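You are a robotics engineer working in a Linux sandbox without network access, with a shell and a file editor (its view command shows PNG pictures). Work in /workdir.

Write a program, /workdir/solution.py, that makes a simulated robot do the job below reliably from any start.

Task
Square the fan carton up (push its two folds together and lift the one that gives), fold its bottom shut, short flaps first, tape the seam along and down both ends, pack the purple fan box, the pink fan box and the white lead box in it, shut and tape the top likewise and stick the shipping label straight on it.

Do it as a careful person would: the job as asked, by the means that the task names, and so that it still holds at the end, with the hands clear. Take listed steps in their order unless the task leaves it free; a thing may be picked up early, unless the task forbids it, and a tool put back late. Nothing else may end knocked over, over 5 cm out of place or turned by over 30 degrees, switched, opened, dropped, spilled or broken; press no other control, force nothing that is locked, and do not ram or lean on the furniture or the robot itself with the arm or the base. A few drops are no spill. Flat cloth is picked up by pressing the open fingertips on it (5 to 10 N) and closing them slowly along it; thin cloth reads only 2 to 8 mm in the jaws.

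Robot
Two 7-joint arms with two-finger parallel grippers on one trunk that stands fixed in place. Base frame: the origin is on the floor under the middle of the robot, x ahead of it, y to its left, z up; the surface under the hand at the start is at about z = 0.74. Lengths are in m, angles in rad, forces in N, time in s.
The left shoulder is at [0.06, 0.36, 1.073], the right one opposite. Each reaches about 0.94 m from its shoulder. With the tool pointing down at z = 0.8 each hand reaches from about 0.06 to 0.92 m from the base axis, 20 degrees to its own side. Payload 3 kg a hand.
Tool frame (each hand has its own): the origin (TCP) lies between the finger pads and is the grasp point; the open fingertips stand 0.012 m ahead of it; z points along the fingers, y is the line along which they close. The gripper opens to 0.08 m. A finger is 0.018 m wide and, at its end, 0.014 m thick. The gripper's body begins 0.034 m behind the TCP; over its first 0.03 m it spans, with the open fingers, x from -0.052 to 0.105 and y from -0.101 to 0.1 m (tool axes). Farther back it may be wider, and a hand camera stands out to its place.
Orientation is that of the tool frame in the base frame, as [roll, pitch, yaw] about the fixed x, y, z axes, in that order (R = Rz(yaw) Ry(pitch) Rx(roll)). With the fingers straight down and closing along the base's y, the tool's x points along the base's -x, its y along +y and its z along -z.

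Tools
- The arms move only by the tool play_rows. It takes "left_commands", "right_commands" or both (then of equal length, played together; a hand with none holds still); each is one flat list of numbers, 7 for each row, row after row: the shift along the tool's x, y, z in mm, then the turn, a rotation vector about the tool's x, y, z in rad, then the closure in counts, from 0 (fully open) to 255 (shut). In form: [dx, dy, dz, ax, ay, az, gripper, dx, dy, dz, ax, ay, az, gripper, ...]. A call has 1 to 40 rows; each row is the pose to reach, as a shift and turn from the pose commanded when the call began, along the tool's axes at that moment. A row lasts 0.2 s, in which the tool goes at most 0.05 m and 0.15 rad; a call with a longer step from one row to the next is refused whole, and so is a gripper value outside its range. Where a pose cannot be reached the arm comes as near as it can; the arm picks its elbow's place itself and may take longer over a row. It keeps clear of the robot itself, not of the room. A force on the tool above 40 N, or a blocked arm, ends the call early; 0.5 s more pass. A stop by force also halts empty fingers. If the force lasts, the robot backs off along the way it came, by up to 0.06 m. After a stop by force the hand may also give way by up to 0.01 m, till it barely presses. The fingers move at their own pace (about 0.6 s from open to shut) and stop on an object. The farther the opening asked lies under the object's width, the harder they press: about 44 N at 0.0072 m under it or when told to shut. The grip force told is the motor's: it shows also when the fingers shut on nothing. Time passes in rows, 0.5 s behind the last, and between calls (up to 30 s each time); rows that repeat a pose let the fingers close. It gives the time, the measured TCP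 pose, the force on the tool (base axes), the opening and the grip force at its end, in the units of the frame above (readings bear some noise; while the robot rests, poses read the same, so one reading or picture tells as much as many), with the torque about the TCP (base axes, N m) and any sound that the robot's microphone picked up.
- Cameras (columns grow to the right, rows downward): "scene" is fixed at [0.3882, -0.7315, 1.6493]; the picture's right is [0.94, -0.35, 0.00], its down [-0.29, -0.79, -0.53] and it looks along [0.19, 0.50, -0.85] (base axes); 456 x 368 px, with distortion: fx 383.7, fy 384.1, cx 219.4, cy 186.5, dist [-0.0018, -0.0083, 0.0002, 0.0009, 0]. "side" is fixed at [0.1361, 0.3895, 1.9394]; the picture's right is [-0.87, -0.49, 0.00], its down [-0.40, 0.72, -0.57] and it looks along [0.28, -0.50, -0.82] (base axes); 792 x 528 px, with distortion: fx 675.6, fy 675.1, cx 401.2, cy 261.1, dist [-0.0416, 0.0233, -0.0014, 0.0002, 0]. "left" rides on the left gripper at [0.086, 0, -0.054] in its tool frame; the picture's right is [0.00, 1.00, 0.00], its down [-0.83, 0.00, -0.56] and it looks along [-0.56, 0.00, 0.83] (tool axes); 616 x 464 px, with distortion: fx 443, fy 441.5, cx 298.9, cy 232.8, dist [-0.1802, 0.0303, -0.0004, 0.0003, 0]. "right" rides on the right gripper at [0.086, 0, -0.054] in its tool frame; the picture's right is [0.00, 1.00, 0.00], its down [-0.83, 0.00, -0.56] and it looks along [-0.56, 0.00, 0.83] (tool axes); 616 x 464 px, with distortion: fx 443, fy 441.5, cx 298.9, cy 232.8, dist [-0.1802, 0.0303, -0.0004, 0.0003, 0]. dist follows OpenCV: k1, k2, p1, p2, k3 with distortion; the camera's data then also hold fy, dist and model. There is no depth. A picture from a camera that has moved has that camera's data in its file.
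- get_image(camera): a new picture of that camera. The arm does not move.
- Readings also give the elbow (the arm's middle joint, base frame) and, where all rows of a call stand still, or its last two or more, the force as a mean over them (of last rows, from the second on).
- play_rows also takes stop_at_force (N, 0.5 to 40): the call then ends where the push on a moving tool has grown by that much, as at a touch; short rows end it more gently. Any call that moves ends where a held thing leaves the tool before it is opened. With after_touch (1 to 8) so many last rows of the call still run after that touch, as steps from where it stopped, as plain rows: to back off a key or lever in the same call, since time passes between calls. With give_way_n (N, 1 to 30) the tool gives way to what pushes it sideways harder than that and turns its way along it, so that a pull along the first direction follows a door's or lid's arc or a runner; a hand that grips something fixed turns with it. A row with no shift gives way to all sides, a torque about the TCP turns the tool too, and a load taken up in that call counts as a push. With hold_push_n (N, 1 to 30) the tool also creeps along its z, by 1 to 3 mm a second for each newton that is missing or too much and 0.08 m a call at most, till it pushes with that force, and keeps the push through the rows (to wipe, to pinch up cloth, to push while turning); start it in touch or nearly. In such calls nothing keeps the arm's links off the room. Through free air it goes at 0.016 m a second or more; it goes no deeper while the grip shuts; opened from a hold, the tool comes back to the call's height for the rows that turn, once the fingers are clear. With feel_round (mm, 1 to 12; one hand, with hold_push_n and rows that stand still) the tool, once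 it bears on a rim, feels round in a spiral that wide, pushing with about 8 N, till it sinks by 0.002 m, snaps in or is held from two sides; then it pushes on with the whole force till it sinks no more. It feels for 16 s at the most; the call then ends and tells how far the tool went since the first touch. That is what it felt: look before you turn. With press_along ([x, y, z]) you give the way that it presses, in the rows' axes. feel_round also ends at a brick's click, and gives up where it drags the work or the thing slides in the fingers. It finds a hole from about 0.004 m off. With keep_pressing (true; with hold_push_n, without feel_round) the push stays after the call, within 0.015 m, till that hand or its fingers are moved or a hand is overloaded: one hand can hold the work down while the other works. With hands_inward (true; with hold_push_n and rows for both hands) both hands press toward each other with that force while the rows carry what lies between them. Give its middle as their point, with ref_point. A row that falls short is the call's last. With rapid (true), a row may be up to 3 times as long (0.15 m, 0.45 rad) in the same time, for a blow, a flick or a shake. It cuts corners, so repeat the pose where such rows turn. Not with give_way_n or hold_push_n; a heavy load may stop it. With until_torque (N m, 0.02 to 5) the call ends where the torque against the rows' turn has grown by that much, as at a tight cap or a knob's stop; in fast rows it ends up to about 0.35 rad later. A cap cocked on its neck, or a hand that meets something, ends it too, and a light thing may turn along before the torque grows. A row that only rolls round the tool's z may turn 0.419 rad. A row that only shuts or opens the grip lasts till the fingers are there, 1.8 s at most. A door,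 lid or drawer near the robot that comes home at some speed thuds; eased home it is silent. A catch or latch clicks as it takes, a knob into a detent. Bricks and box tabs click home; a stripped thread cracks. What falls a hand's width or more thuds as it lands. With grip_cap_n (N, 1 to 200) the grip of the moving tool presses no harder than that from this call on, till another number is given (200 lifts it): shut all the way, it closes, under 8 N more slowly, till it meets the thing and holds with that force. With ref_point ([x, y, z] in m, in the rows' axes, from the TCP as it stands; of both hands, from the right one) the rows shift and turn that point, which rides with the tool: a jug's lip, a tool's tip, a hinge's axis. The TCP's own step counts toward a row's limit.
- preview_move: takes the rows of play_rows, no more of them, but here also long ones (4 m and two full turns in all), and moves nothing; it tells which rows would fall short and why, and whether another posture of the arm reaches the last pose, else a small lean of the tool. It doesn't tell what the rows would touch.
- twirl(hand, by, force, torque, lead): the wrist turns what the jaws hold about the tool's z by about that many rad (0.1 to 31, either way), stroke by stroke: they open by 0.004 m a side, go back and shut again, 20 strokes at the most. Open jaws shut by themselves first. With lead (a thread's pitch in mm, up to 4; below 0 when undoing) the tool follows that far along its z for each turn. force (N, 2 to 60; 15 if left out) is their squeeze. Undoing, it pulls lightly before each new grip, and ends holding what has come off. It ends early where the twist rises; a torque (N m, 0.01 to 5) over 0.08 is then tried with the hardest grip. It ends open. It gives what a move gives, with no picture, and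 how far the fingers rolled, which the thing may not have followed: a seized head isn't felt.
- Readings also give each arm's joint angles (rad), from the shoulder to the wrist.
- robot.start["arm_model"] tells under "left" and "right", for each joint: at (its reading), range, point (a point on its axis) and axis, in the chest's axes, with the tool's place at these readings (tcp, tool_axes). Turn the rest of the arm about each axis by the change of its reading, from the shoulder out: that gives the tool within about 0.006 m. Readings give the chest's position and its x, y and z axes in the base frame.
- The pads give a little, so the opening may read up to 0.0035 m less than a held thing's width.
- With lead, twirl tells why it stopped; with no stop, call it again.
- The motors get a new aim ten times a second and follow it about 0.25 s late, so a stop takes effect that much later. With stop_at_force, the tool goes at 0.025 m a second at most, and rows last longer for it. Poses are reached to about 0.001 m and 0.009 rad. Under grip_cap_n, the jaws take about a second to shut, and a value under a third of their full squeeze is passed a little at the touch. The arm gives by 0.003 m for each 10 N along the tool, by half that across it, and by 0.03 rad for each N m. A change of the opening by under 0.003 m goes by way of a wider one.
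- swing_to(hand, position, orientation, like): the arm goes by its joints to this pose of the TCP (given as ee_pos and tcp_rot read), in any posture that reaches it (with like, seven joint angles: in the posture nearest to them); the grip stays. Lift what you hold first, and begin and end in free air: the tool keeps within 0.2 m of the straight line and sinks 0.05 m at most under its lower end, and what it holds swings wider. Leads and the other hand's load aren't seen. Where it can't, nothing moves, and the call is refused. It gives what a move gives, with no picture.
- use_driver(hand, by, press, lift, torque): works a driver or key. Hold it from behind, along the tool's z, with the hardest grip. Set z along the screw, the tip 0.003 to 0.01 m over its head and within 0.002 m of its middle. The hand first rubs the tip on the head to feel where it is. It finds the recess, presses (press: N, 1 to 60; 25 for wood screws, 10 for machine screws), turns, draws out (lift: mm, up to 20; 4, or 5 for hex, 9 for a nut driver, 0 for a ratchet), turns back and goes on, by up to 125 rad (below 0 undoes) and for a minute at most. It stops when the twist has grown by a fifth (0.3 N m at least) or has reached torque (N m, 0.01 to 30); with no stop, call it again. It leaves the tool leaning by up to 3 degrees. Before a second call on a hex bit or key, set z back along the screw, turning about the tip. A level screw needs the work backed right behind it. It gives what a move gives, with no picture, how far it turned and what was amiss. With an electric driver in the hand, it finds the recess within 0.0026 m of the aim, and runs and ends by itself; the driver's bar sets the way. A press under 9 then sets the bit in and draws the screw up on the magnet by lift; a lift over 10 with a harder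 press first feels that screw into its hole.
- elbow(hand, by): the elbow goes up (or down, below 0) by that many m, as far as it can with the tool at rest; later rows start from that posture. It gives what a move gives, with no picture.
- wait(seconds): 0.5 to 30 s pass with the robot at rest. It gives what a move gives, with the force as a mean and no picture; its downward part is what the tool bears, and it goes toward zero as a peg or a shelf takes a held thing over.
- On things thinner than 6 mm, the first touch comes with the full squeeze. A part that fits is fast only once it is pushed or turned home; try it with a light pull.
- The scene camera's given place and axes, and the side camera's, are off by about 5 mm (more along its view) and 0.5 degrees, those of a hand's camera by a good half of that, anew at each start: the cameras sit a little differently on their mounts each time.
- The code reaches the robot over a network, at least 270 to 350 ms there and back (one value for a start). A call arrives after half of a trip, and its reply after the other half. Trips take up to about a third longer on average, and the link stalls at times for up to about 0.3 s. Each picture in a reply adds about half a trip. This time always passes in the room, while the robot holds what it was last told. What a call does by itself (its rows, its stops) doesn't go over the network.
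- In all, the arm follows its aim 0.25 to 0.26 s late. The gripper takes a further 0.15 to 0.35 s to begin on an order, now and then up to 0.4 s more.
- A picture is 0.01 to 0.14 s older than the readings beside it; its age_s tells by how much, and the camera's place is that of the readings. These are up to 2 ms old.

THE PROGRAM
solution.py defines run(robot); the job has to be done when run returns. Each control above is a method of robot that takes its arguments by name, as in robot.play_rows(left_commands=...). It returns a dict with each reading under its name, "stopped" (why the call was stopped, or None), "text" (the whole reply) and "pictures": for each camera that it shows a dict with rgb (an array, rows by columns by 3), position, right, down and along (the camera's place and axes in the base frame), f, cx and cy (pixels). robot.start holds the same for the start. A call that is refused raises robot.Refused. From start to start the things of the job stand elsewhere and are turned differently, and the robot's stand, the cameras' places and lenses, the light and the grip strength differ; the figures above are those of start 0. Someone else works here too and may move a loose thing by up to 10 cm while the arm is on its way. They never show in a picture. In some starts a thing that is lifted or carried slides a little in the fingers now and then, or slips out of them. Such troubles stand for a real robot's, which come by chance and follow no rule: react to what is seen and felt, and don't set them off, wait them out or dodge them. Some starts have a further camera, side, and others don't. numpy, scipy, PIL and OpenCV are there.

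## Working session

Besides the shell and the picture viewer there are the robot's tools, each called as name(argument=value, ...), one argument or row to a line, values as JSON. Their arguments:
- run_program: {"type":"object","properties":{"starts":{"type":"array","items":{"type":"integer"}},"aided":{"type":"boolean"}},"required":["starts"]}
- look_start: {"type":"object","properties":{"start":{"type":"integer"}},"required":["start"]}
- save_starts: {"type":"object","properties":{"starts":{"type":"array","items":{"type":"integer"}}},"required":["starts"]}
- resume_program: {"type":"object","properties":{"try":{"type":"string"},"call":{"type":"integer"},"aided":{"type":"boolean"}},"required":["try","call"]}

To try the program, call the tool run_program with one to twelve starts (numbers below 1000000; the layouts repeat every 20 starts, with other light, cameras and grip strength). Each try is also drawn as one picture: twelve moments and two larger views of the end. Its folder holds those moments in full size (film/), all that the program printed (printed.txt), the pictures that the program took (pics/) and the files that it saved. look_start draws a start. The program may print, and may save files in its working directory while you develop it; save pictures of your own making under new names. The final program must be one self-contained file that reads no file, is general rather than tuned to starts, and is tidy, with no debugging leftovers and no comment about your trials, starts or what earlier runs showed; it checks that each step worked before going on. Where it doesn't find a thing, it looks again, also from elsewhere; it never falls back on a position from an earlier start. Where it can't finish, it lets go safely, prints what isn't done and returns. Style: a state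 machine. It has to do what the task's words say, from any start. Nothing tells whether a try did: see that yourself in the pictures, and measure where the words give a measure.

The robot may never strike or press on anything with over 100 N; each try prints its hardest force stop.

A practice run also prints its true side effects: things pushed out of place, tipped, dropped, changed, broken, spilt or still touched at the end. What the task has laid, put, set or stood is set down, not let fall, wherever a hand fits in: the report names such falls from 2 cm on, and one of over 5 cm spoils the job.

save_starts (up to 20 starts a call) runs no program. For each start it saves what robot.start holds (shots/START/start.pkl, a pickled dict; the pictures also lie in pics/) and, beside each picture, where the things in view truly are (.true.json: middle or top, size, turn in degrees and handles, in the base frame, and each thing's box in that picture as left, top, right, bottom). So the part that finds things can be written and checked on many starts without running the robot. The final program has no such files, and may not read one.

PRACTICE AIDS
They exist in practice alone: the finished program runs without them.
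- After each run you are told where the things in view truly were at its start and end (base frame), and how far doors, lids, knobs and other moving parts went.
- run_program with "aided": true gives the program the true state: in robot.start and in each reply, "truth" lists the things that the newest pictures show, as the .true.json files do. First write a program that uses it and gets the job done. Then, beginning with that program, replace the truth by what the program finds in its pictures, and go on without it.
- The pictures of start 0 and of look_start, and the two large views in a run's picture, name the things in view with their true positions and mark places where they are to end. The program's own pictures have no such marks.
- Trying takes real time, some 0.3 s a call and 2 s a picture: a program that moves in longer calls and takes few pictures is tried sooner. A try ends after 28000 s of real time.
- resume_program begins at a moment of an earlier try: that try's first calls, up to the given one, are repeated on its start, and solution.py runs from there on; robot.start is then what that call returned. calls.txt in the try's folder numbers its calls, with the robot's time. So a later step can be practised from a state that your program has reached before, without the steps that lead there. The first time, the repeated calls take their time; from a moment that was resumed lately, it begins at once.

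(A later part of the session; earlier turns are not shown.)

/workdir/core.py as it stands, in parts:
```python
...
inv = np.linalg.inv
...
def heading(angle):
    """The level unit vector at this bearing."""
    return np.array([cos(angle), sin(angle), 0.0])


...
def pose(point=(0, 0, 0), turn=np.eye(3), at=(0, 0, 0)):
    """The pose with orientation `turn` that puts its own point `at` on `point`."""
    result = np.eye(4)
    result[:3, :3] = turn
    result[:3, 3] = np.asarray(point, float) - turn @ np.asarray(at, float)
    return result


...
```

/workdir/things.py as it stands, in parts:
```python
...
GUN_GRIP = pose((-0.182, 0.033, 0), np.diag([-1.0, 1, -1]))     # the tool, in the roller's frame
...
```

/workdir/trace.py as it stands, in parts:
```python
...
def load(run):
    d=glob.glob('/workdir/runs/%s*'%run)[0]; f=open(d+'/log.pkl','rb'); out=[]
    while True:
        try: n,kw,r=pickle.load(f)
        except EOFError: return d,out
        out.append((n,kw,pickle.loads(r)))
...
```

```bash
cd /workdir && cat trace.py | head -40; python3 trace.py 044_start26 12 30; python3 finds.py 044_start26 | tail -12
```

```text
"""trace.py RUN [from to] [q]"""
import sys,glob,pickle,re,numpy as np
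def load(run):
    d=glob.glob('/workdir/runs/%s*'%run)[0]; f=open(d+'/log.pkl','rb'); out=[]
    while True:
        try: n,kw,r=pickle.load(f)
        except EOFError: return d,out
        out.append((n,kw,pickle.loads(r)))
if __name__=='__main__':
    d,L=load(sys.argv[1]); src=open(d+'/solution.py').read().split('\n'); a=[int(x) for x in sys.argv[2:] if x.lstrip('-').isdigit()]; a=(a+[0,10**6][len(a):]); T={}; last=''
    if a[0]<0: a[0]+=len(L)
    for i,(n,kw,r) in enumerate(L):
        if isinstance(r,dict):
            for t in r.get('truth',[]): T[t['name']]=t
        if not a[0]<=i<=a[1] or n=='start': continue
        w=kw.get('where',[]); line=src[w[0][1]-1].strip().replace('hands.','').replace('self.','')[:34] if w else ''
        if isinstance(r,str): print(i,n,line,'REFUSED',r); continue
        if n=='get_image':
            if 'p' in sys.argv[2:]: print(i,'pic',kw['camera'])
            continue
        o='%d %s%s|'%(i,'' if n=='play_rows' else n[:5]+' ',line)
        for h in('left','right'):
            if h+'_commands' in kw or kw.get('hand')==h or np.linalg.norm(r[h+'_force'])>2.5:
                o+=' %s F%s g%.0f'%(h[0].upper(),','.join('%.0f'%x for x in r[h+'_force']),r[h+'_finger_gap']*1000)
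                if 'x' in sys.argv[2:]: o+=' '+','.join('%.0f'%(x*1000) for x in r[h+'_ee_pos'])
                if 'q' in sys.argv[2:]: o+=' q'+','.join('%.1f'%x for x in r[h+'_joint angles'])
                if 'm' in sys.argv[2:]: o+=' M'+','.join('%.2f'%x for x in r[h+'_moment'])
        s=' '.join(''.join(w[0] for w in k.split()[2:])+'=%.0f'%t['now'] for k,t in sorted(T.items()) if abs(t.get('now',0))>2.5 and 'back wall' not in k and 'right wall' not in k)
        if 'fan carton' in T: c=T['fan carton']; s+=' c%s/%d/%d'%(','.join('%.0f'%(x*1000) for x in c['centre']),c['yaw'],c['tilt'])
        if s!=last: o+=' | '+s; last=s
        ex=[l for l in r['text'].split('\n') if not l.startswith(('t:','left_','right_','chest','left joints','right joints','stops so far','head'))]
        print(o,' '.join('TOUCH' if 'as much as was asked' in l else '!!'+l[:170] for l in ex))
13 prepare(**paths)| L F0,-0,0 g40 R F-0,-0,0 g40 |  c466,-114,742/-80/0 
14 swing prepare(**paths)| L F1,-0,0 g40 
15 swing prepare(**paths)| R F-0,0,-0 g40 
16 prepare(**paths)| L F0,-1,0 g40 R F0,0,-0 g40 
19 move(**{hand: path[1] for hand, pa| L F-1,-1,-0 g40 R F0,-1,1 g40 
22 move(**stages['beside'], speed=0.0| L F-0,0,-0 g40 R F-0,-0,-0 g40 
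23 move(**stages['pushed'], speed=0.0| L F-9,24,10 g40 R F4,-26,-1 g40 |  c465,-113,742/-80/0 
24 move(**stages['started'], speed=0.| L F-2,14,5 g40 R F2,-16,2 g40 | lw=6 c465,-107,759/-80/8 
25 move(**stages['raised'], speed=0.0| L F-0,0,0 g40 R F-0,-0,-0 g40 |  c461,-103,742/-80/0 
26 move(**stages['levelled'], speed=0| L F-0,-0,1 g40 R F-1,-0,0 g40 
27 move(**stages['rolled'], speed=0.0| L F0,-1,-0 g40 R F0,-1,-1 g40 
28 move(**stages['lowered'], speed=0.| L F1,-0,0 g40 R F1,0,0 g40 
29 touch(2, left=-Z * 0.016, right=-Z| L F0,0,1 g40 R F0,0,-0 g40 
30 shift(left=-across * 0.035 + Z * 0| L F0,1,0 g40 R F1,0,0 g40 
_start26 #12 flat 1,-0,0 s0.97 | #12 gun 2,-1,0 s0.85 | #12 label -2,-1,0 s0.97 | #12 purple -1,-2,0 s0.95 | #12 pink -0,-2,-0 s0.86 | #12 white -2,0,-1 s0.93 | #18 flat 4,1,0 s0.83 | #38 carton 11,-78,1 k89/2 guess41,46,-59 s0.65
```

View /workdir/runs/044_start22/film.png

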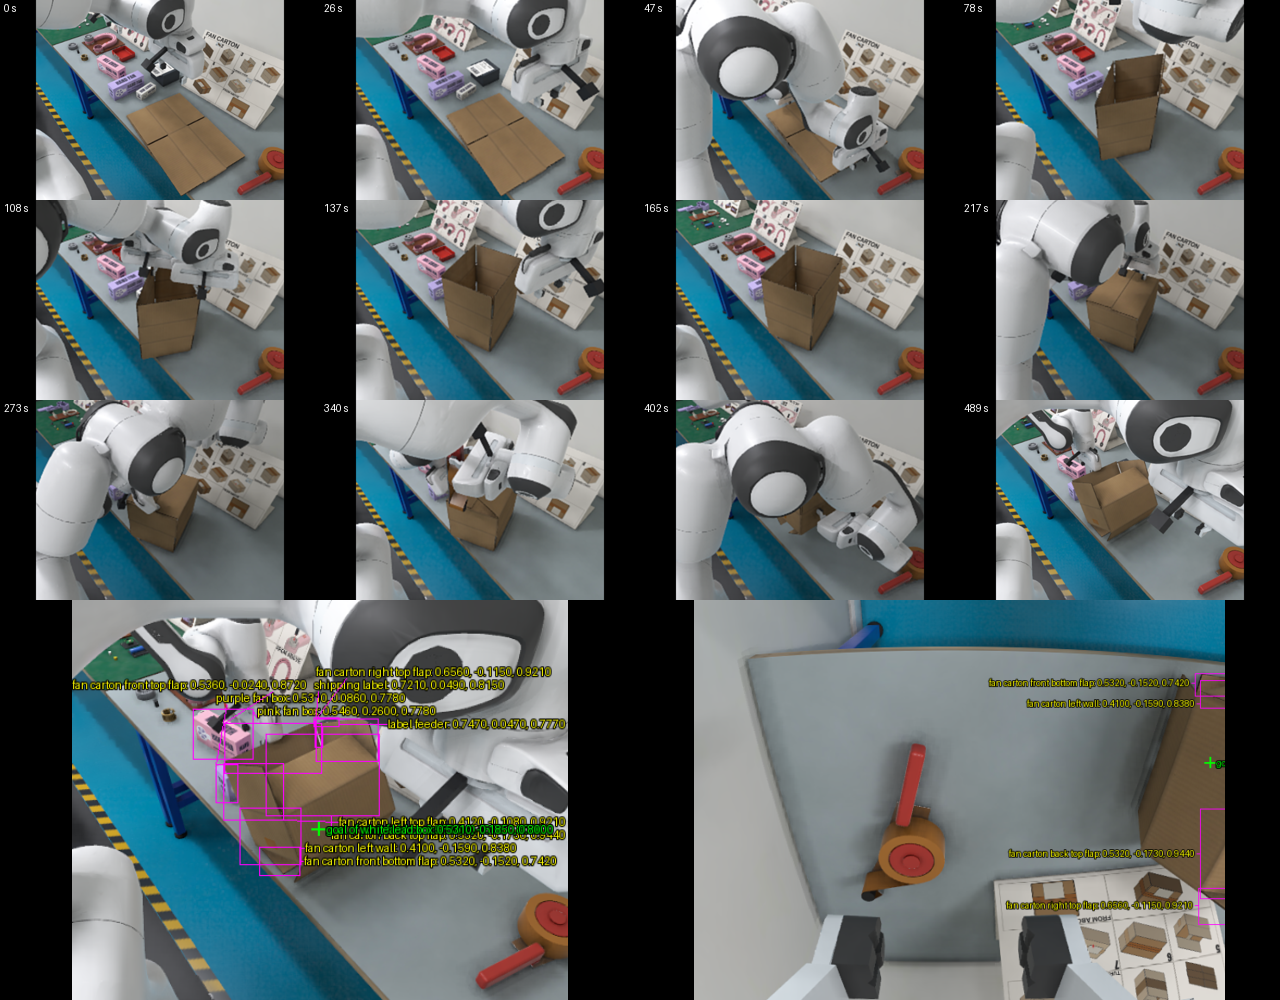

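```bash
cd /workdir && python3 trace.py 044_start22 76 182 | cut -c1-190; python3 finds.py 044_start22
```

```text
76 grip(right=0)| R F0,0,-0 g3 | lw=90 c497,-95,891/-158/90 
77 move(left=near_flap[0])| L F-0,-0,-1 g0 | lw=90 c497,-95,892/-158/90 
78 move(left=near_flap, speed=0.05)| L F4,1,10 g0 | lw=89 rbf=78 c498,-94,892/-158/90 
79 grip(right=WIDE_OPEN)| L F1,-0,8 g0 R F0,-1,0 g80 | lw=89 rbf=81 c497,-95,893/-158/90 
80 move(right=far_flap, speed=0.07)| R F1,0,7 g80 | lbf=97 lw=90 rbf=96 c497,-96,891/-159/90 
81 move(left=round_the_corner + left_| L F0,-0,0 g0 R F1,-0,8 g80 | bbf=-16 lbf=95 lw=90 rbf=93 c496,-94,891/-158/90 
82 move(left=left_flap, speed=0.06)| L F1,4,6 g0 R F1,-2,7 g80 | bbf=-11 btf=6 fbf=86 lbf=95 lw=88 rbf=94 c499,-106,891/-157/90 
83 move(right=over_the_top, speed=0.1| L F1,0,4 g0 R F0,-0,0 g80 | bbf=-4 btf=6 fbf=86 lbf=90 lw=88 rbf=90 c499,-107,892/-157/90 
84 move(right=right_flap, speed=0.07)| L F0,-3,2 g0 R F-3,1,7 g79 | bbf=87 btf=6 fbf=87 lbf=90 lw=88 rbf=90 c493,-105,891/-154/90 
85 shift(right=-Z * 0.002, speed=0.02| R F-3,2,8 g79 | bbf=89 btf=6 fbf=89 lbf=90 lw=88 rbf=90 c493,-105,891/-154/90 
86 shift(left=Z * 0.04 - c.side * 0.1| L F1,0,-0 g0 R F-2,0,8 g79 | bbf=89 btf=5 fbf=89 lbf=90 lw=88 rbf=90 c494,-105,891/-154/90 
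87 prepare(left=[shifted(straddle, Z | L F-1,0,0 g80 R F-1,1,8 g79 | bbf=89 btf=5 fbf=89 lbf=90 lw=88 rbf=90 c493,-105,891/-154/90 
88 swing prepare(left=[shifted(straddle, Z | L F1,0,0 g80 R F-1,-0,8 g79 | bbf=89 btf=5 fbf=89 lbf=90 lw=88 rbf=90 c494,-105,891/-154/90 
89 prepare(left=[shifted(straddle, Z | L F0,-0,0 g80 R F-1,1,7 g79 
90 move(left=shifted(straddle, Z * 0.| L F-0,0,0 g80 R F-0,0,7 g79 
91 move(left=shifted(straddle, -Z * 0| L F-0,0,6 g80 R F-1,1,4 g80 | bbf=90 btf=5 fbf=90 lbf=90 lw=88 rbf=90 c494,-105,891/-154/90 
92 shift(right=Z * 0.05, dwell=2)| L F-0,2,5 g80 R F0,1,-0 g80 | bbf=90 btf=5 fbf=90 lbf=90 lw=88 rbf=90 c493,-105,891/-154/90 
93 bear('left', -Z, 13, 0.012)| L F-2,0,10 g80 
94 bear('left', -Z, 13, 0.012)| L F-1,2,12 g80 
95 prepare(**{hand: [p] for hand, p i| L F-1,2,12 g80 R F-0,0,0 g80 | bbf=90 btf=5 fbf=90 lbf=90 lw=88 rbf=90 c494,-105,891/-154/90 
96 swing prepare(**{hand: [p] for hand, p i| L F-1,1,12 g80 R F0,-0,0 g80 
97 prepare(**{hand: [p] for hand, p i| L F-0,0,12 g80 R F-1,-1,-0 g80 
99 prepare(**paths)| L F-1,1,12 g80 R F0,0,-0 g56 
100 swing prepare(**paths)| L F-1,0,12 g80 R F0,0,-0 g56 
101 prepare(**paths)| L F-1,1,11 g80 R F0,1,0 g56 
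103 move(**{hand: path[1] for hand, pa| L F-1,0,11 g80 R F0,-0,0 g56 
105 move(right=grip, speed=0.06)| L F-1,0,13 g80 R F0,0,0 g56 
106 grip(right=0)| L F-1,1,13 g80 R F-0,1,2 g22 
107 shift(right=Z * 0.08, speed=0.08)| L F-2,2,12 g80 R F1,-0,-4 g22 | bbf=90 btf=5 fbf=90 lbf=90 lw=88 rbf=90 c494,-106,891/-154/90 
108 prepare(right=path)| L F-1,1,12 g80 R F0,0,-4 g22 
109 swing prepare(right=path)| L F-1,1,12 g80 R F0,-0,-5 g22 
110 prepare(right=path)| L F-2,0,12 g80 R F0,-1,-4 g22 | bbf=90 btf=5 fbf=90 lbf=90 lw=88 rbf=90 c494,-105,891/-154/90 
111 move(right=path[1], speed=0.08, dw| L F-0,-0,11 g80 R F-1,-0,-3 g22 | bbf=90 btf=5 fbf=90 lbf=90 lw=88 rbf=90 c494,-106,891/-154/90 
112 move(right=gun_pose(along, *stages| L F-1,1,12 g80 R F-0,0,-4 g22 | bbf=90 btf=5 fbf=90 lbf=90 lw=88 rbf=90 c494,-105,891/-154/90 
113 depth = bear('right', inward, 2, 0| L F-1,0,12 g80 R F-0,1,-4 g22 
114 depth = bear('right', inward, 2, 0| L F-1,0,13 g80 R F-0,-0,-3 g22 
115 depth = bear('right', inward, 2, 0| L F-0,0,12 g80 R F2,1,-4 g22 
116 move(right=shifted(gun_pose(along,| L F-1,0,12 g80 R F4,2,-4 g22 
117 move(right=shifted(gun_pose(along,| L F0,0,12 g80 R F4,2,-4 g22 | bbf=90 btf=5 fbf=90 lbf=90 lw=88 rbf=90 c493,-105,891/-154/90 
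118 move(right=shifted(gun_pose(along,| L F-2,-0,12 g80 R F4,1,-4 g22 | bbf=90 btf=5 fbf=90 lbf=90 lw=88 rbf=90 c493,-106,891/-154/90 !!heard: rip
119 move(right=[gun_pose(ahead - out +| L F-2,0,12 g80 R F0,1,-4 g22 
120 move(right=gun_pose(ahead + along,| L F-1,0,12 g80 R F1,0,-4 g22 
121 depth += bear('right', -Z, 8, 0.02| L F-1,1,12 g80 R F-0,-0,3 g22 
122 depth += bear('right', -Z, 8, 0.02| L F0,0,12 g80 R F-0,0,4 g22 
123 move(right=gun_pose(ahead + along,| L F1,-0,11 g80 R F1,0,5 g22 | bbf=90 btf=5 fbf=90 lbf=90 lw=88 rbf=90 c493,-105,891/-154/90 
124 move(right=gun_pose(ahead + along,| L F0,1,12 g80 R F1,1,7 g22 !!heard: snap
125 move(left=[shifted(aim['left'], Z | L F-0,-0,1 g80 R F1,1,7 g22 
126 bear('left', -Z, 14, 0.012)| L F-2,-0,11 g80 R F0,2,7 g22 
127 bear('left', -Z, 14, 0.012)| L F-1,-1,14 g80 R F0,1,8 g22 
128 move(right=gun_pose(ahead + along,| L F-1,-2,14 g80 R F0,1,5 g22 | bbf=89 btf=5 fbf=90 lbf=90 lw=88 rbf=90 c493,-105,891/-154/90 
129 move(right=gun_pose(ahead + along,| L F-2,-0,14 g80 R F0,2,4 g22 | bbf=54 btf=5 fbf=90 lbf=90 lw=88 rbf=90 c493,-105,891/-154/90 
130 depth += bear('right', -Z, 8, 0.02| L F-1,-1,15 g80 R F0,2,3 g22 
131 depth += bear('right', -Z, 8, 0.02| L F-2,-0,14 g80 R F-1,-0,8 g22 
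132 move(right=[gun_pose(ahead + OUTER| L F-3,0,15 g80 R F0,-0,-5 g22 
133 move(right=gun_pose(along, *stages| L F-2,0,16 g80 R F0,1,-4 g22 
134 depth = bear('right', inward, 2, 0| L F-1,1,15 g80 R F0,-0,-4 g22 
135 depth = bear('right', inward, 2, 0| L F-2,1,15 g80 R F-0,0,-3 g22 
136 depth = bear('right', inward, 2, 0| L F-2,0,15 g80 R F-0,0,-5 g22 
137 depth = bear('right', inward, 2, 0| L F-1,-1,15 g80 R F-3,-2,-4 g22 
138 move(right=shifted(gun_pose(along,| L F-2,0,15 g80 R F-4,-2,-2 g23 
139 move(right=shifted(gun_pose(along,| L F-1,-1,14 g80 R F-3,-1,-3 g23 
140 move(right=shifted(gun_pose(along,| L F-2,1,16 g80 R F-3,-1,-3 g23 
141 move(right=shifted(gun_pose(along,| L F-1,0,15 g80 R F-7,-3,1 g23 | bbf=54 btf=5 fbf=90 lbf=90 lw=90 rbf=90 c493,-105,891/-154/90 
142 move(right=path[-3:], speed=0.06, | L F-2,1,15 g80 R F0,-0,-4 g22 
143 shift(left=Z * 0.04)| L F-0,1,0 g80 R F-1,-1,-3 g22 | bbf=52 btf=5 fbf=52 lbf=88 lw=90 rbf=88 c493,-105,891/-154/90 
144 go_home('left')| L F0,-1,0 g80 R F0,0,-4 g22 
145 prepare(right=[above, grip])| R F-0,1,-5 g22 
146 swing prepare(right=[above, grip])| R F0,1,-3 g22 | bbf=52 btf=3 fbf=52 lbf=88 lw=90 rbf=88 c493,-105,891/-154/90 
147 prepare(right=[above, grip])| R F1,-0,-4 g22 
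148 move(right=[above, shifted(grip, Z| R F0,0,-4 g22 
149 touch(5, right=-Z * 0.022)| R F-0,1,-1 g22 TOUCH
150 grip(right=0.052)| R F1,-1,-0 g52 
151 shift(right=Z * 0.08)| R F-1,0,1 g52 
152 prepare(**{hand: [p] for hand, p i| L F-0,1,-1 g80 R F-0,1,-1 g52 
153 swing prepare(**{hand: [p] for hand, p i| L F-0,-0,0 g80 
154 swing prepare(**{hand: [p] for hand, p i| R F0,-0,-0 g52 
155 prepare(**{hand: [p] for hand, p i| L F1,0,1 g80 R F-0,-0,-0 g52 
158 prepare(**together(approach, clamp| L F0,-0,0 g80 R F1,-1,-0 g80 
159 swing prepare(**together(approach, clamp| L F-1,1,-1 g80 
160 swing prepare(**together(approach, clamp| R F-0,-0,0 g80 
161 prepare(**together(approach, clamp| L F-0,-0,-0 g80 R F-0,1,-1 g80 
162 move(**together(approach), speed=0| L F-0,-0,0 g80 R F0,0,-0 g80 
163 move(**together(clamped), speed=0.| L F-2,6,1 g80 R F2,-6,-1 g80 | bbf=52 fbf=52 lbf=88 lw=90 rbf=88 c496,-108,891/-155/90 
164 move(**together(lifted), speed=0.0| L F2,7,-0 g80 R F1,-8,-1 g80 | bbf=52 fbf=52 lbf=88 lw=90 rbf=88 c529,-123,993/180/90 
165 move(**together(rolled), speed=0.0| L F-2,7,0 g80 R F1,-7,-1 g80 | bbf=50 fbf=50 lbf=88 lw=90 rbf=88 c533,-123,935/0/90 
166 move(**together(lowered), speed=0.| L F-1,6,2 g80 R F1,-6,2 g80 | bbf=85 fbf=85 lbf=90 lw=90 rbf=90 c533,-123,802/0/90 
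167 touch(3, left=-Z * 0.016, right=-Z| L F0,0,1 g80 R F-0,-2,2 g80 | bbf=76 fbf=76 lbf=89 lw=90 rbf=89 c533,-125,810/0/86 TOUCH
168 move(**together(released), speed=0| L F-0,1,-1 g80 R F1,-0,-1 g80 | bbf=52 fbf=76 lbf=88 lw=90 rbf=88 c533,-94,784/0/56 
169 prepare(**{hand: [p] for hand, p i| L F1,0,-1 g80 R F-0,-1,-0 g80 
170 swing prepare(**{hand: [p] for hand, p i| L F0,0,0 g80 
171 swing prepare(**{hand: [p] for hand, p i| R F0,-0,1 g80 
172 prepare(**{hand: [p] for hand, p i| L F-0,-0,0 g80 R F-0,0,-1 g80 
175 prepare(**together([pinches(0, 0.0| L F0,-0,0 g50 R F0,0,-2 g50 
176 swing prepare(**together([pinches(0, 0.0| L F0,0,-2 g50 
177 swing prepare(**together([pinches(0, 0.0| R F0,-0,0 g50 
178 prepare(**together([pinches(0, 0.0| L F0,1,0 g50 R F1,-2,7 g50 | bbf=51 btf=22 fbf=76 lbf=88 lw=90 rbf=88 c533,-93,783/0/54 
179 move(*pinches(0, 0), speed=0.1)| L F-0,-1,0 g50 R F1,-6,12 g50 | bbf=51 btf=76 fbf=76 lbf=88 lw=90 rbf=88 c533,-96,785/0/58 
180 grip(left=0, right=0)| L F-0,2,5 g0 R F-1,-7,11 g19 | bbf=50 btf=90 fbf=76 ftf=3 lbf=88 lw=90 rbf=88 c533,-77,786/-1/62 
181 move(**together(way), speed=0.08, | L F-1,0,0 g0 R F-0,0,-1 g0 | bbf=51 btf=52 fbf=63 lbf=88 lw=90 rbf=88 c534,-72,790/-2/64 
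182 move(*pinches(1, 0), speed=0.04)| L F-0,2,1 g0 R F0,-0,0 g0 | bbf=51 btf=58 fbf=63 lbf=88 lw=90 rbf=88 c534,-73,790/-2/65 
_start22 #12 flat 0,-1,0 s0.97 | #12 gun ? s0.90 | #12 label -1,-2,-1 s0.96 | #12 purple 1,-2,-1 s0.92 | #12 pink 3,-2,-1 s0.91 | #12 white -2,-2,-1 s0.94 | #18 flat 2,0,-0 s0.92 | #38 carton 4,-1,1 k116/117 guess1,19,3 s0.88 | #54 carton 1,-3,1 k86/88 guess1,-0,-0 s0.89 | #70 carton 2,-3,0 k89/90 guess0,-0,-0 s0.90 | #98 carton -7,5,-0 k91/88 guess1,5,-4 s0.65 | #102 gun ? s0.92 | #157 carton 4,-2,-1 k90/90 guess-9,3,-0 s0.76 | #174 carton 7,56,0 k88/90 guess-2,-47,0 s0.68 | #190 carton 8,55,1 k89/90 guess-2,-62,2 s0.66 | #197 purple 1,-0,-0 s0.96
```

```bash
cd /workdir && cat vc.py tp.py | head -60; python3 tp.py 044_start22; python3 tp.py 043_start26; ls runs/044_start22 runs/044_start22/film; python3 vc.py 044_start22:98,157
```

```text
"""vc.py RUN n1 n2 ... : pictures of the finds at these calls, with the fit -> v/a.jpg"""
exec(open('vt.py').read())
ims=[]
for a in sys.argv[1:]:
    run,ns=a.split(':'); d,L=load(run); P=pics(run); idx=[i for i,(n,kw,r) in enumerate(L) if n=='get_image' and kw['camera'] in HANDS]
    f=open(d+'/finds.pkl','rb'); F=[]
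    while True:
        try: F.append(pickle.load(f))
        except EOFError: break
    for k in map(int,ns.split(',')):
        items=[]
        for n,fn,name,g,(pl,s),T in F:
            if n==k: items.append((SH[name] if name!='carton' else Shape.carton(RIM_UPSIDE_DOWN if T['fan carton']['centre'][2]>.84 else RIM_UPRIGHT,len(g)==4),pl))
        ims+=[draw(P[idx.index(i)],items) for i in(k-1,k) if i in idx]
sheet(ims,min(len(ims),int(os.environ.get('C',3))),int(os.environ.get('W',440)))
"""tp.py RUN : compact torque/force trace of the taping"""
from trace import load
import numpy as np,sys,glob
from scipy.spatial.transform import Rotation as R
for r in sorted(glob.glob('runs/%s*'%sys.argv[1])):
    d,L=load(r[5:]); o=[]
    for i,(n,kw,x) in enumerate(L):
        if not any(w[0]=='tape' for w in kw.get('where',[])) or n!='play_rows' or 'right_commands' not in kw: continue
        T=R.from_euler('xyz',x['right_tcp_rot']).as_matrix()
        o.append('%d:%.2f/%.0f/%.0f'%(i,(T.T@x['right_moment'])[2],np.hypot(*x['right_force'][:2]),x['right_force'][2]+4)+''.join(w[0].upper() for w in x.get('heard','').split(', ') if w))
    print(r[-8:],' '.join(o))
_start22 108:0.02/0/0 110:0.16/1/0 111:0.08/1/1 112:0.13/0/-0 113:0.12/1/-0 114:0.05/0/1 115:-0.26/3/0 116:-0.68/5/-0 117:-0.63/4/0 118:-0.49/4/0R 119:0.13/1/-0 120:0.13/1/-0 121:0.09/0/7 122:0.17/0/8 123:-0.24/1/9 124:-0.24/1/11S 128:-0.25/1/9 129:-0.33/2/8 130:-0.37/2/7 131:-0.30/1/12 132:0.27/0/-1 133:0.23/1/-0 134:0.24/0/-0 135:0.24/0/1 136:0.24/0/-1 137:0.71/4/0 138:0.87/4/2 139:0.69/3/1 140:0.66/3/1 141:0.69/8/5 142:0.12/0/-0
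_start26 103:0.01/0/0 105:0.14/0/-1 106:0.13/0/-0 107:0.10/1/-1 108:0.10/1/-1 109:-0.07/1/-1 110:-0.28/2/1 111:-0.71/5/0 112:-0.61/4/-0R 113:-0.61/4/-0R 114:0.12/1/0 115:0.12/0/-0 116:0.14/1/-1 117:0.09/1/3 118:0.04/1/6R 119:0.06/0/8 120:-0.16/1/9R 121:-0.21/2/8RR 126:-0.16/1/8RR 127:-0.23/1/7RR 128:0.25/0/0 129:0.24/0/-1 130:0.25/1/1 131:0.24/1/0 132:0.24/1/0 133:0.46/2/-0 134:0.55/2/-0 135:0.84/4/-0R 136:0.64/3/1R 137:0.57/3/-0 138:0.76/7/3S 139:0.19/1/-0
runs/044_start22:
calls.txt
film
film.png
finds.pkl
log.pkl
pics
printed.txt
solution.py

runs/044_start22/film:
00_0s.png
01_26s.png
02_47s.png
03_78s.png
04_108s.png
05_137s.png
06_165s.png
07_217s.png
08_273s.png
09_340s.png
10_402s.png
11_489s.png
```

View /workdir/v/a.jpg

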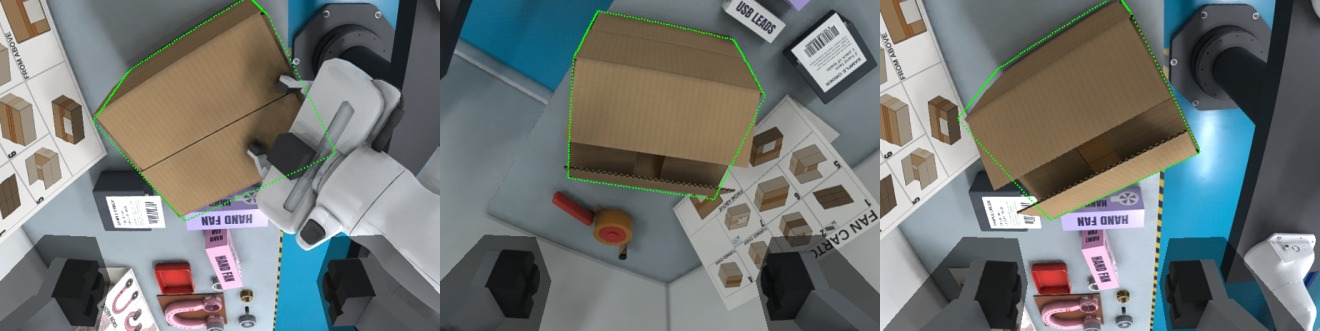

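```bash
cd /workdir; ls runs/044_start22/pics | tail -30; cat mont.py
```

```text
070_left.json
070_left.png
071_right.json
071_right.png
091_left.json
091_left.png
092_right.json
092_right.png
126_right.json
126_right.png
130_right.json
130_right.png
133_right.json
133_right.png
191_left.json
191_left.png
192_right.json
192_right.png
211_left.json
211_left.png
212_right.json
212_right.png
228_left.json
228_left.png
229_right.json
229_right.png
237_left.json
237_left.png
239_side.json
239_side.png
#!/usr/bin/env python3
"""mont.py out cols width files..."""
import sys,cv2,numpy as np,os
out,cols,w=sys.argv[1],int(sys.argv[2]),int(sys.argv[3]); ims=[]
if os.path.exists('/workdir/v/'+out+'.jpg'): os.remove('/workdir/v/'+out+'.jpg')
for f in sys.argv[4:]:
    if not os.path.exists(f.split('@')[0].rstrip('~')): continue
    crop=None
    if '@' in f: f,c=f.split('@'); crop=list(map(int,c.split(',')))
    im=cv2.imread(f.rstrip('~'))
    if f.endswith('~'): im=im[::-1,::-1].copy()
    if crop: im=im[crop[1]:crop[3],crop[0]:crop[2]]
    im=cv2.resize(im,(w,int(im.shape[0]*w/im.shape[1])),interpolation=cv2.INTER_AREA if w<im.shape[1] else cv2.INTER_CUBIC)
    cv2.putText(im,os.path.basename(f)[:-4],(3,14),0,0.5,(0,255,255),1); ims.append(im)
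h=max(i.shape[0] for i in ims); ims=[np.vstack([i,np.zeros((h-i.shape[0],w,3),np.uint8)]) for i in ims]
while len(ims)%cols: ims.append(np.zeros_like(ims[0]))
cv2.imwrite('/workdir/v/'+out+'.jpg',np.vstack([np.hstack(ims[i:i+cols]) for i in range(0,len(ims),cols)]),[1,92])
```

```bash
cd /workdir && d=runs/044_start22; python3 mont.py a 3 460 $d/film/08_273s.png $d/film/09_340s.png $d/film/10_402s.png $d/pics/211_left.png $d/pics/212_right.png $d/pics/239_side.png; python3 trace.py 044_start22 111 124 x m | cut -c1-220; python3 trace.py 043_start26 106 121 x m | cut -c1-220
```

```text
111 move(right=path[1], speed=0.08, dw| L F-0,-0,11 g80 460,-218,958 M0.06,-0.02,-0.01 R F-1,-0,-3 g22 672,-125,1068 M-0.03,0.07,-0.02 | bbf=90 btf=5 fbf=90 lbf=90 lw=88 rbf=90 c494,-106,891/-154/90 
112 move(right=gun_pose(along, *stages| L F-1,1,12 g80 460,-218,958 M0.08,-0.05,-0.03 R F-0,0,-4 g22 669,-126,1068 M-0.07,0.11,-0.03 | bbf=90 btf=5 fbf=90 lbf=90 lw=88 rbf=90 c494,-105,891/-154/90 
113 depth = bear('right', inward, 2, 0| L F-1,0,12 g80 460,-218,958 M0.11,-0.03,-0.01 R F-0,1,-4 g22 667,-127,1068 M-0.08,0.09,0.00 
114 depth = bear('right', inward, 2, 0| L F-1,0,13 g80 460,-218,958 M0.08,-0.03,0.00 R F-0,-0,-3 g22 665,-128,1068 M-0.06,0.03,-0.01 
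115 depth = bear('right', inward, 2, 0| L F-0,0,12 g80 460,-218,958 M0.06,-0.03,-0.03 R F2,1,-4 g22 663,-129,1069 M0.09,-0.25,-0.05 
116 move(right=shifted(gun_pose(along,| L F-1,0,12 g80 460,-218,958 M0.08,-0.01,0.02 R F4,2,-4 g22 658,-131,1069 M0.30,-0.61,-0.06 
117 move(right=shifted(gun_pose(along,| L F0,0,12 g80 460,-218,958 M0.03,-0.01,-0.03 R F4,2,-4 g22 649,-136,1088 M0.20,-0.60,-0.10 | bbf=90 btf=5 fbf=90 lbf=90 lw=88 rbf=90 c493,-105,891/-154/90 
118 move(right=shifted(gun_pose(along,| L F-2,-0,12 g80 460,-218,958 M0.06,0.00,0.01 R F4,1,-4 g22 635,-143,1110 M0.17,-0.46,-0.12 | bbf=90 btf=5 fbf=90 lbf=90 lw=88 rbf=90 c493,-106,891/-154/90 !!heard: rip
119 move(right=[gun_pose(ahead - out +| L F-2,0,12 g80 460,-218,958 M0.07,-0.01,-0.06 R F0,1,-4 g22 633,-144,1140 M-0.10,0.10,0.04 
120 move(right=gun_pose(ahead + along,| L F-1,0,12 g80 460,-218,958 M0.09,-0.03,-0.02 R F1,0,-4 g22 623,-149,1142 M-0.07,0.11,0.00 
121 depth += bear('right', -Z, 8, 0.02| L F-1,1,12 g80 460,-218,958 M0.08,-0.02,-0.03 R F-0,-0,3 g22 623,-149,1139 M-0.09,0.06,0.04 
122 depth += bear('right', -Z, 8, 0.02| L F0,0,12 g80 460,-218,958 M0.08,-0.02,0.01 R F-0,0,4 g22 623,-150,1139 M-0.04,0.17,0.03 
123 move(right=gun_pose(ahead + along,| L F1,-0,11 g80 460,-218,958 M0.05,-0.01,0.00 R F1,0,5 g22 581,-168,1139 M0.01,-0.26,-0.03 | bbf=90 btf=5 fbf=90 lbf=90 lw=88 rbf=90 c493,-105,891/-154/90 
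124 move(right=gun_pose(ahead + along,| L F0,1,12 g80 460,-218,958 M0.05,-0.04,-0.03 R F1,1,7 g22 537,-190,1139 M0.03,-0.25,0.06 !!heard: snap
106 move(right=path[1], speed=0.08, dw| L F-1,0,14 g80 453,-150,958 M0.02,0.00,-0.05 R F-0,-0,-4 g22 657,-38,1070 M-0.05,0.12,0.00 | bbf=90 fbf=90 lbf=90 lw=88 rbf=90 c477,-32,891/-150/90 
107 move(right=gun_pose(along, *stages| L F-1,-1,13 g80 453,-150,958 M0.04,-0.05,-0.01 R F0,0,-5 g22 654,-38,1071 M-0.05,0.09,0.00 
108 depth = bear('right', inward, 2, 0| L F-0,-0,14 g80 453,-150,958 M-0.01,0.01,-0.04 R F-1,-0,-5 g22 651,-41,1071 M-0.08,0.07,0.00 
109 depth = bear('right', inward, 2, 0| L F-1,1,14 g80 453,-150,958 M0.02,-0.02,-0.03 R F0,1,-5 g22 649,-42,1070 M0.02,-0.07,0.00 
110 depth = bear('right', inward, 2, 0| L F-1,-0,13 g80 453,-150,958 M0.03,-0.02,-0.02 R F2,1,-3 g22 648,-43,1070 M0.21,-0.20,0.00 | bbf=90 fbf=90 lbf=90 lw=88 rbf=90 c476,-32,891/-150/90 
111 move(right=shifted(gun_pose(along,| L F-1,0,13 g80 453,-150,958 M0.04,-0.01,-0.02 R F4,3,-4 g22 643,-46,1070 M0.42,-0.58,-0.07 
112 move(right=shifted(gun_pose(along,| L F0,1,13 g80 453,-150,958 M0.08,0.01,-0.04 R F3,2,-4 g22 635,-52,1090 M0.30,-0.53,-0.06 !!heard: rip
113 move(right=shifted(gun_pose(along,| L F-1,1,13 g80 453,-150,958 M0.05,-0.01,-0.02 R F4,1,-4 g22 621,-59,1112 M0.26,-0.55,-0.06 !!heard: rip
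114 move(right=[gun_pose(ahead - out +| L F-1,0,13 g80 453,-150,958 M0.04,-0.01,-0.02 R F-1,-0,-4 g22 621,-59,1142 M-0.09,0.09,-0.01 
115 move(right=gun_pose(ahead + along,| L F-1,-1,13 g80 453,-150,958 M0.06,-0.02,-0.01 R F-0,-0,-4 g22 610,-65,1142 M-0.09,0.09,0.00 
116 depth += bear('right', -Z, 8, 0.02| L F-1,-0,14 g80 453,-150,958 M0.03,-0.02,0.04 R F-1,-0,-5 g22 610,-65,1139 M-0.08,0.11,0.00 
117 depth += bear('right', -Z, 8, 0.02| L F-1,1,13 g80 453,-150,958 M0.04,-0.02,0.00 R F1,-0,-1 g22 610,-65,1137 M-0.08,0.06,0.03 
118 depth += bear('right', -Z, 8, 0.02| L F-0,-0,14 g80 453,-150,958 M0.03,0.00,-0.02 R F-1,-1,2 g22 610,-65,1137 M-0.09,-0.01,0.00 !!heard: rip
119 depth += bear('right', -Z, 8, 0.02| L F-1,-0,12 g80 453,-150,958 M0.03,-0.02,-0.01 R F-0,0,4 g22 610,-65,1137 M-0.05,0.04,0.01 
120 move(right=gun_pose(ahead + along,| L F-1,-0,13 g80 453,-150,958 M0.03,-0.02,-0.01 R F1,1,5 g22 572,-88,1137 M0.03,-0.17,0.03 !!heard: rip
121 move(right=gun_pose(ahead + along,| L F0,0,13 g80 453,-150,958 M0.02,-0.02,0.00 R F0,2,4 g22 528,-115,1137 M0.01,-0.24,0.03 !!heard: rip, rip
```

View /workdir/v/a.jpg

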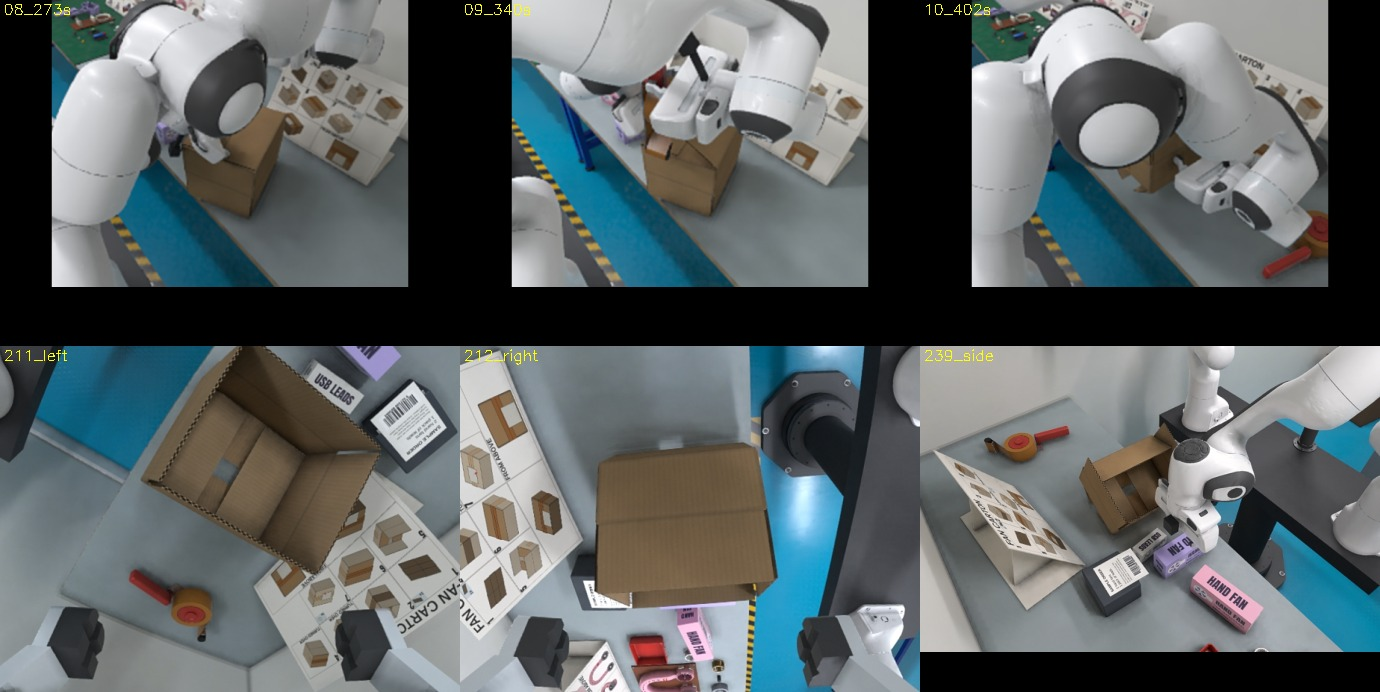

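```bash
cd /workdir && cat > seam.py <<'E'
"""seam.py RUN.. : roller offset from the true seam (mm, + = towards back wall) / along / up, and sounds"""
import sys,glob
from trace import load
exec(open('core.py').read()); exec(open('things.py').read())
for a in sys.argv[1:]:
  for r in sorted(glob.glob('runs/%s*'%a)):
    try: d,L=load(r[5:])
    except Exception: continue
    T={}; o=[]; last=None
    for i,(n,kw,x) in enumerate(L):
        if not isinstance(x,dict): continue
        for t in x.get('truth',[]): T[t['name']]=t
        if n!='play_rows' or 'right_commands' not in kw or 'fan carton' not in T or not .019<x['right_finger_gap']<.026: continue
        P=pose(x['right_ee_pos'],Rotation.from_euler('xyz',x['right_tcp_rot']).as_matrix())@inv(GUN_GRIP)
        c=T['fan carton']; u=heading(c['yaw']); up=c['centre'][2]>.84
        w=np.cross(Z,u)*(1 if up else -1)*(1 if len(sys.argv)<0 else 1)
        if w[1]>0: w=-w
        if u[0]>0: u=-u
        q=P[:3,3]-np.array(c['centre'])
        if abs(P[2,2])>.3 or abs(q@w-.1018)>.04 or q[2]>.075: continue
        s=''.join(k[0].upper() for k in x.get('heard','').split(', ') if k)
        if s or last is None or abs(q@u-last)>.03: o.append('%d:%.0f/%.0f/%.0f%s'%(i,(q@w-.1018)*1e3,q@u*1e3,(q[2]-.0528)*1e3,s)); last=q@u
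    if o: print(r[5:],' '.join(o))
E
python3 seam.py 028 029 03 04
```

```text
028_start6 69:-1/-150/-59 72:-1/-134/-29R 73:-1/-133/-5R 76:-5/-92/12
029_start6 68:-1/-150/-58 72:1/-114/15R 74:3/-78/14R 75:3/-17/14RR 82:5/52/15R 83:6/126/15SR 86:5/139/-10R 92:-7/171/-72
030_start6 70:-3/-138/-59 74:-2/-133/-30R 75:-1/-131/3R 79:-1/-117/12R 81:-1/-78/12R 82:1/-17/12RR 87:1/50/12RR 88:2/104/12RRR 92:3/134/6 94:-2/139/-12R
031_start6 70:-3/-138/-59 74:-2/-133/-30R 75:-1/-131/3R 79:-1/-117/12R 81:-1/-78/12R 82:1/-17/12RR 87:1/50/12RR 88:2/104/12RRR 91:4/138/-5R
032_start6 70:-3/-138/-59 74:-2/-133/-30R 75:-1/-131/3R 79:-1/-117/12R 81:-1/-78/12R 82:1/-17/12RR 87:1/50/12RR 88:2/104/12RRR 91:4/145/-13 95:4/139/-13R 97:5/139/-20R 99:4/138/-45R 105:4/171/-57
033_start6 61:-16/-144/-60 74:-17/-65/10 76:-18/-16/10 80:-22/52/10 81:-21/117/10 83:-23/150/-2
034_start6 63:1/-147/-58 70:1/-132/-39R 73:1/-131/-17R 77:1/-115/11R 79:0/-67/11R 80:2/-18/11RR 83:1/51/11RR 84:2/117/11RR 85:2/150/-2 90:1/139/-16R 92:1/138/-37R 94:1/136/-60R 95:1/136/-61S
041_start22 90:-8/-149/-61 101:-7/-130/-40R 103:-6/-129/-17R 109:-7/-111/6R 111:-8/-66/6R 112:-8/-15/6RR 117:-8/54/6RR 118:-8/119/7RR 119:-9/151/-4 125:-9/135/-18R
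041_start26 90:1/-147/-58 96:2/-133/-40R 99:3/-131/-18R 105:1/-113/7R 108:3/-69/7R 109:2/-17/7RR 112:3/53/7RR 113:3/117/7RR 114:2/149/-1 120:3/136/-16R
042_start22 96:-2/-147/-60 111:-4/-74/9 112:-4/-25/9 116:-5/48/9 117:-2/115/7 121:-3/145/-4
042_start26 95:-3/-145/-63 104:-3/-117/9R 107:-3/-72/9R 108:-2/-22/9R 111:-3/47/9RR 112:-3/113/9RR 113:-3/146/-6 119:-2/136/-21R 120:-1/136/-64S
043_start26 106:-8/-142/-58 112:-5/-130/-39R 113:-6/-130/-16R 118:-7/-114/9R 120:-6/-71/9R 121:-5/-20/9RR 126:-3/52/9RR 127:-5/116/9RR 128:-4/146/-2 135:-4/132/-15R 136:-3/132/-36R 138:-4/133/-57S
044_start22 111:-6/-141/-60 118:-5/-129/-18R 123:-7/-70/11 124:-6/-20/11S 128:-9/51/11 129:-9/116/11 132:-8/148/-4
```

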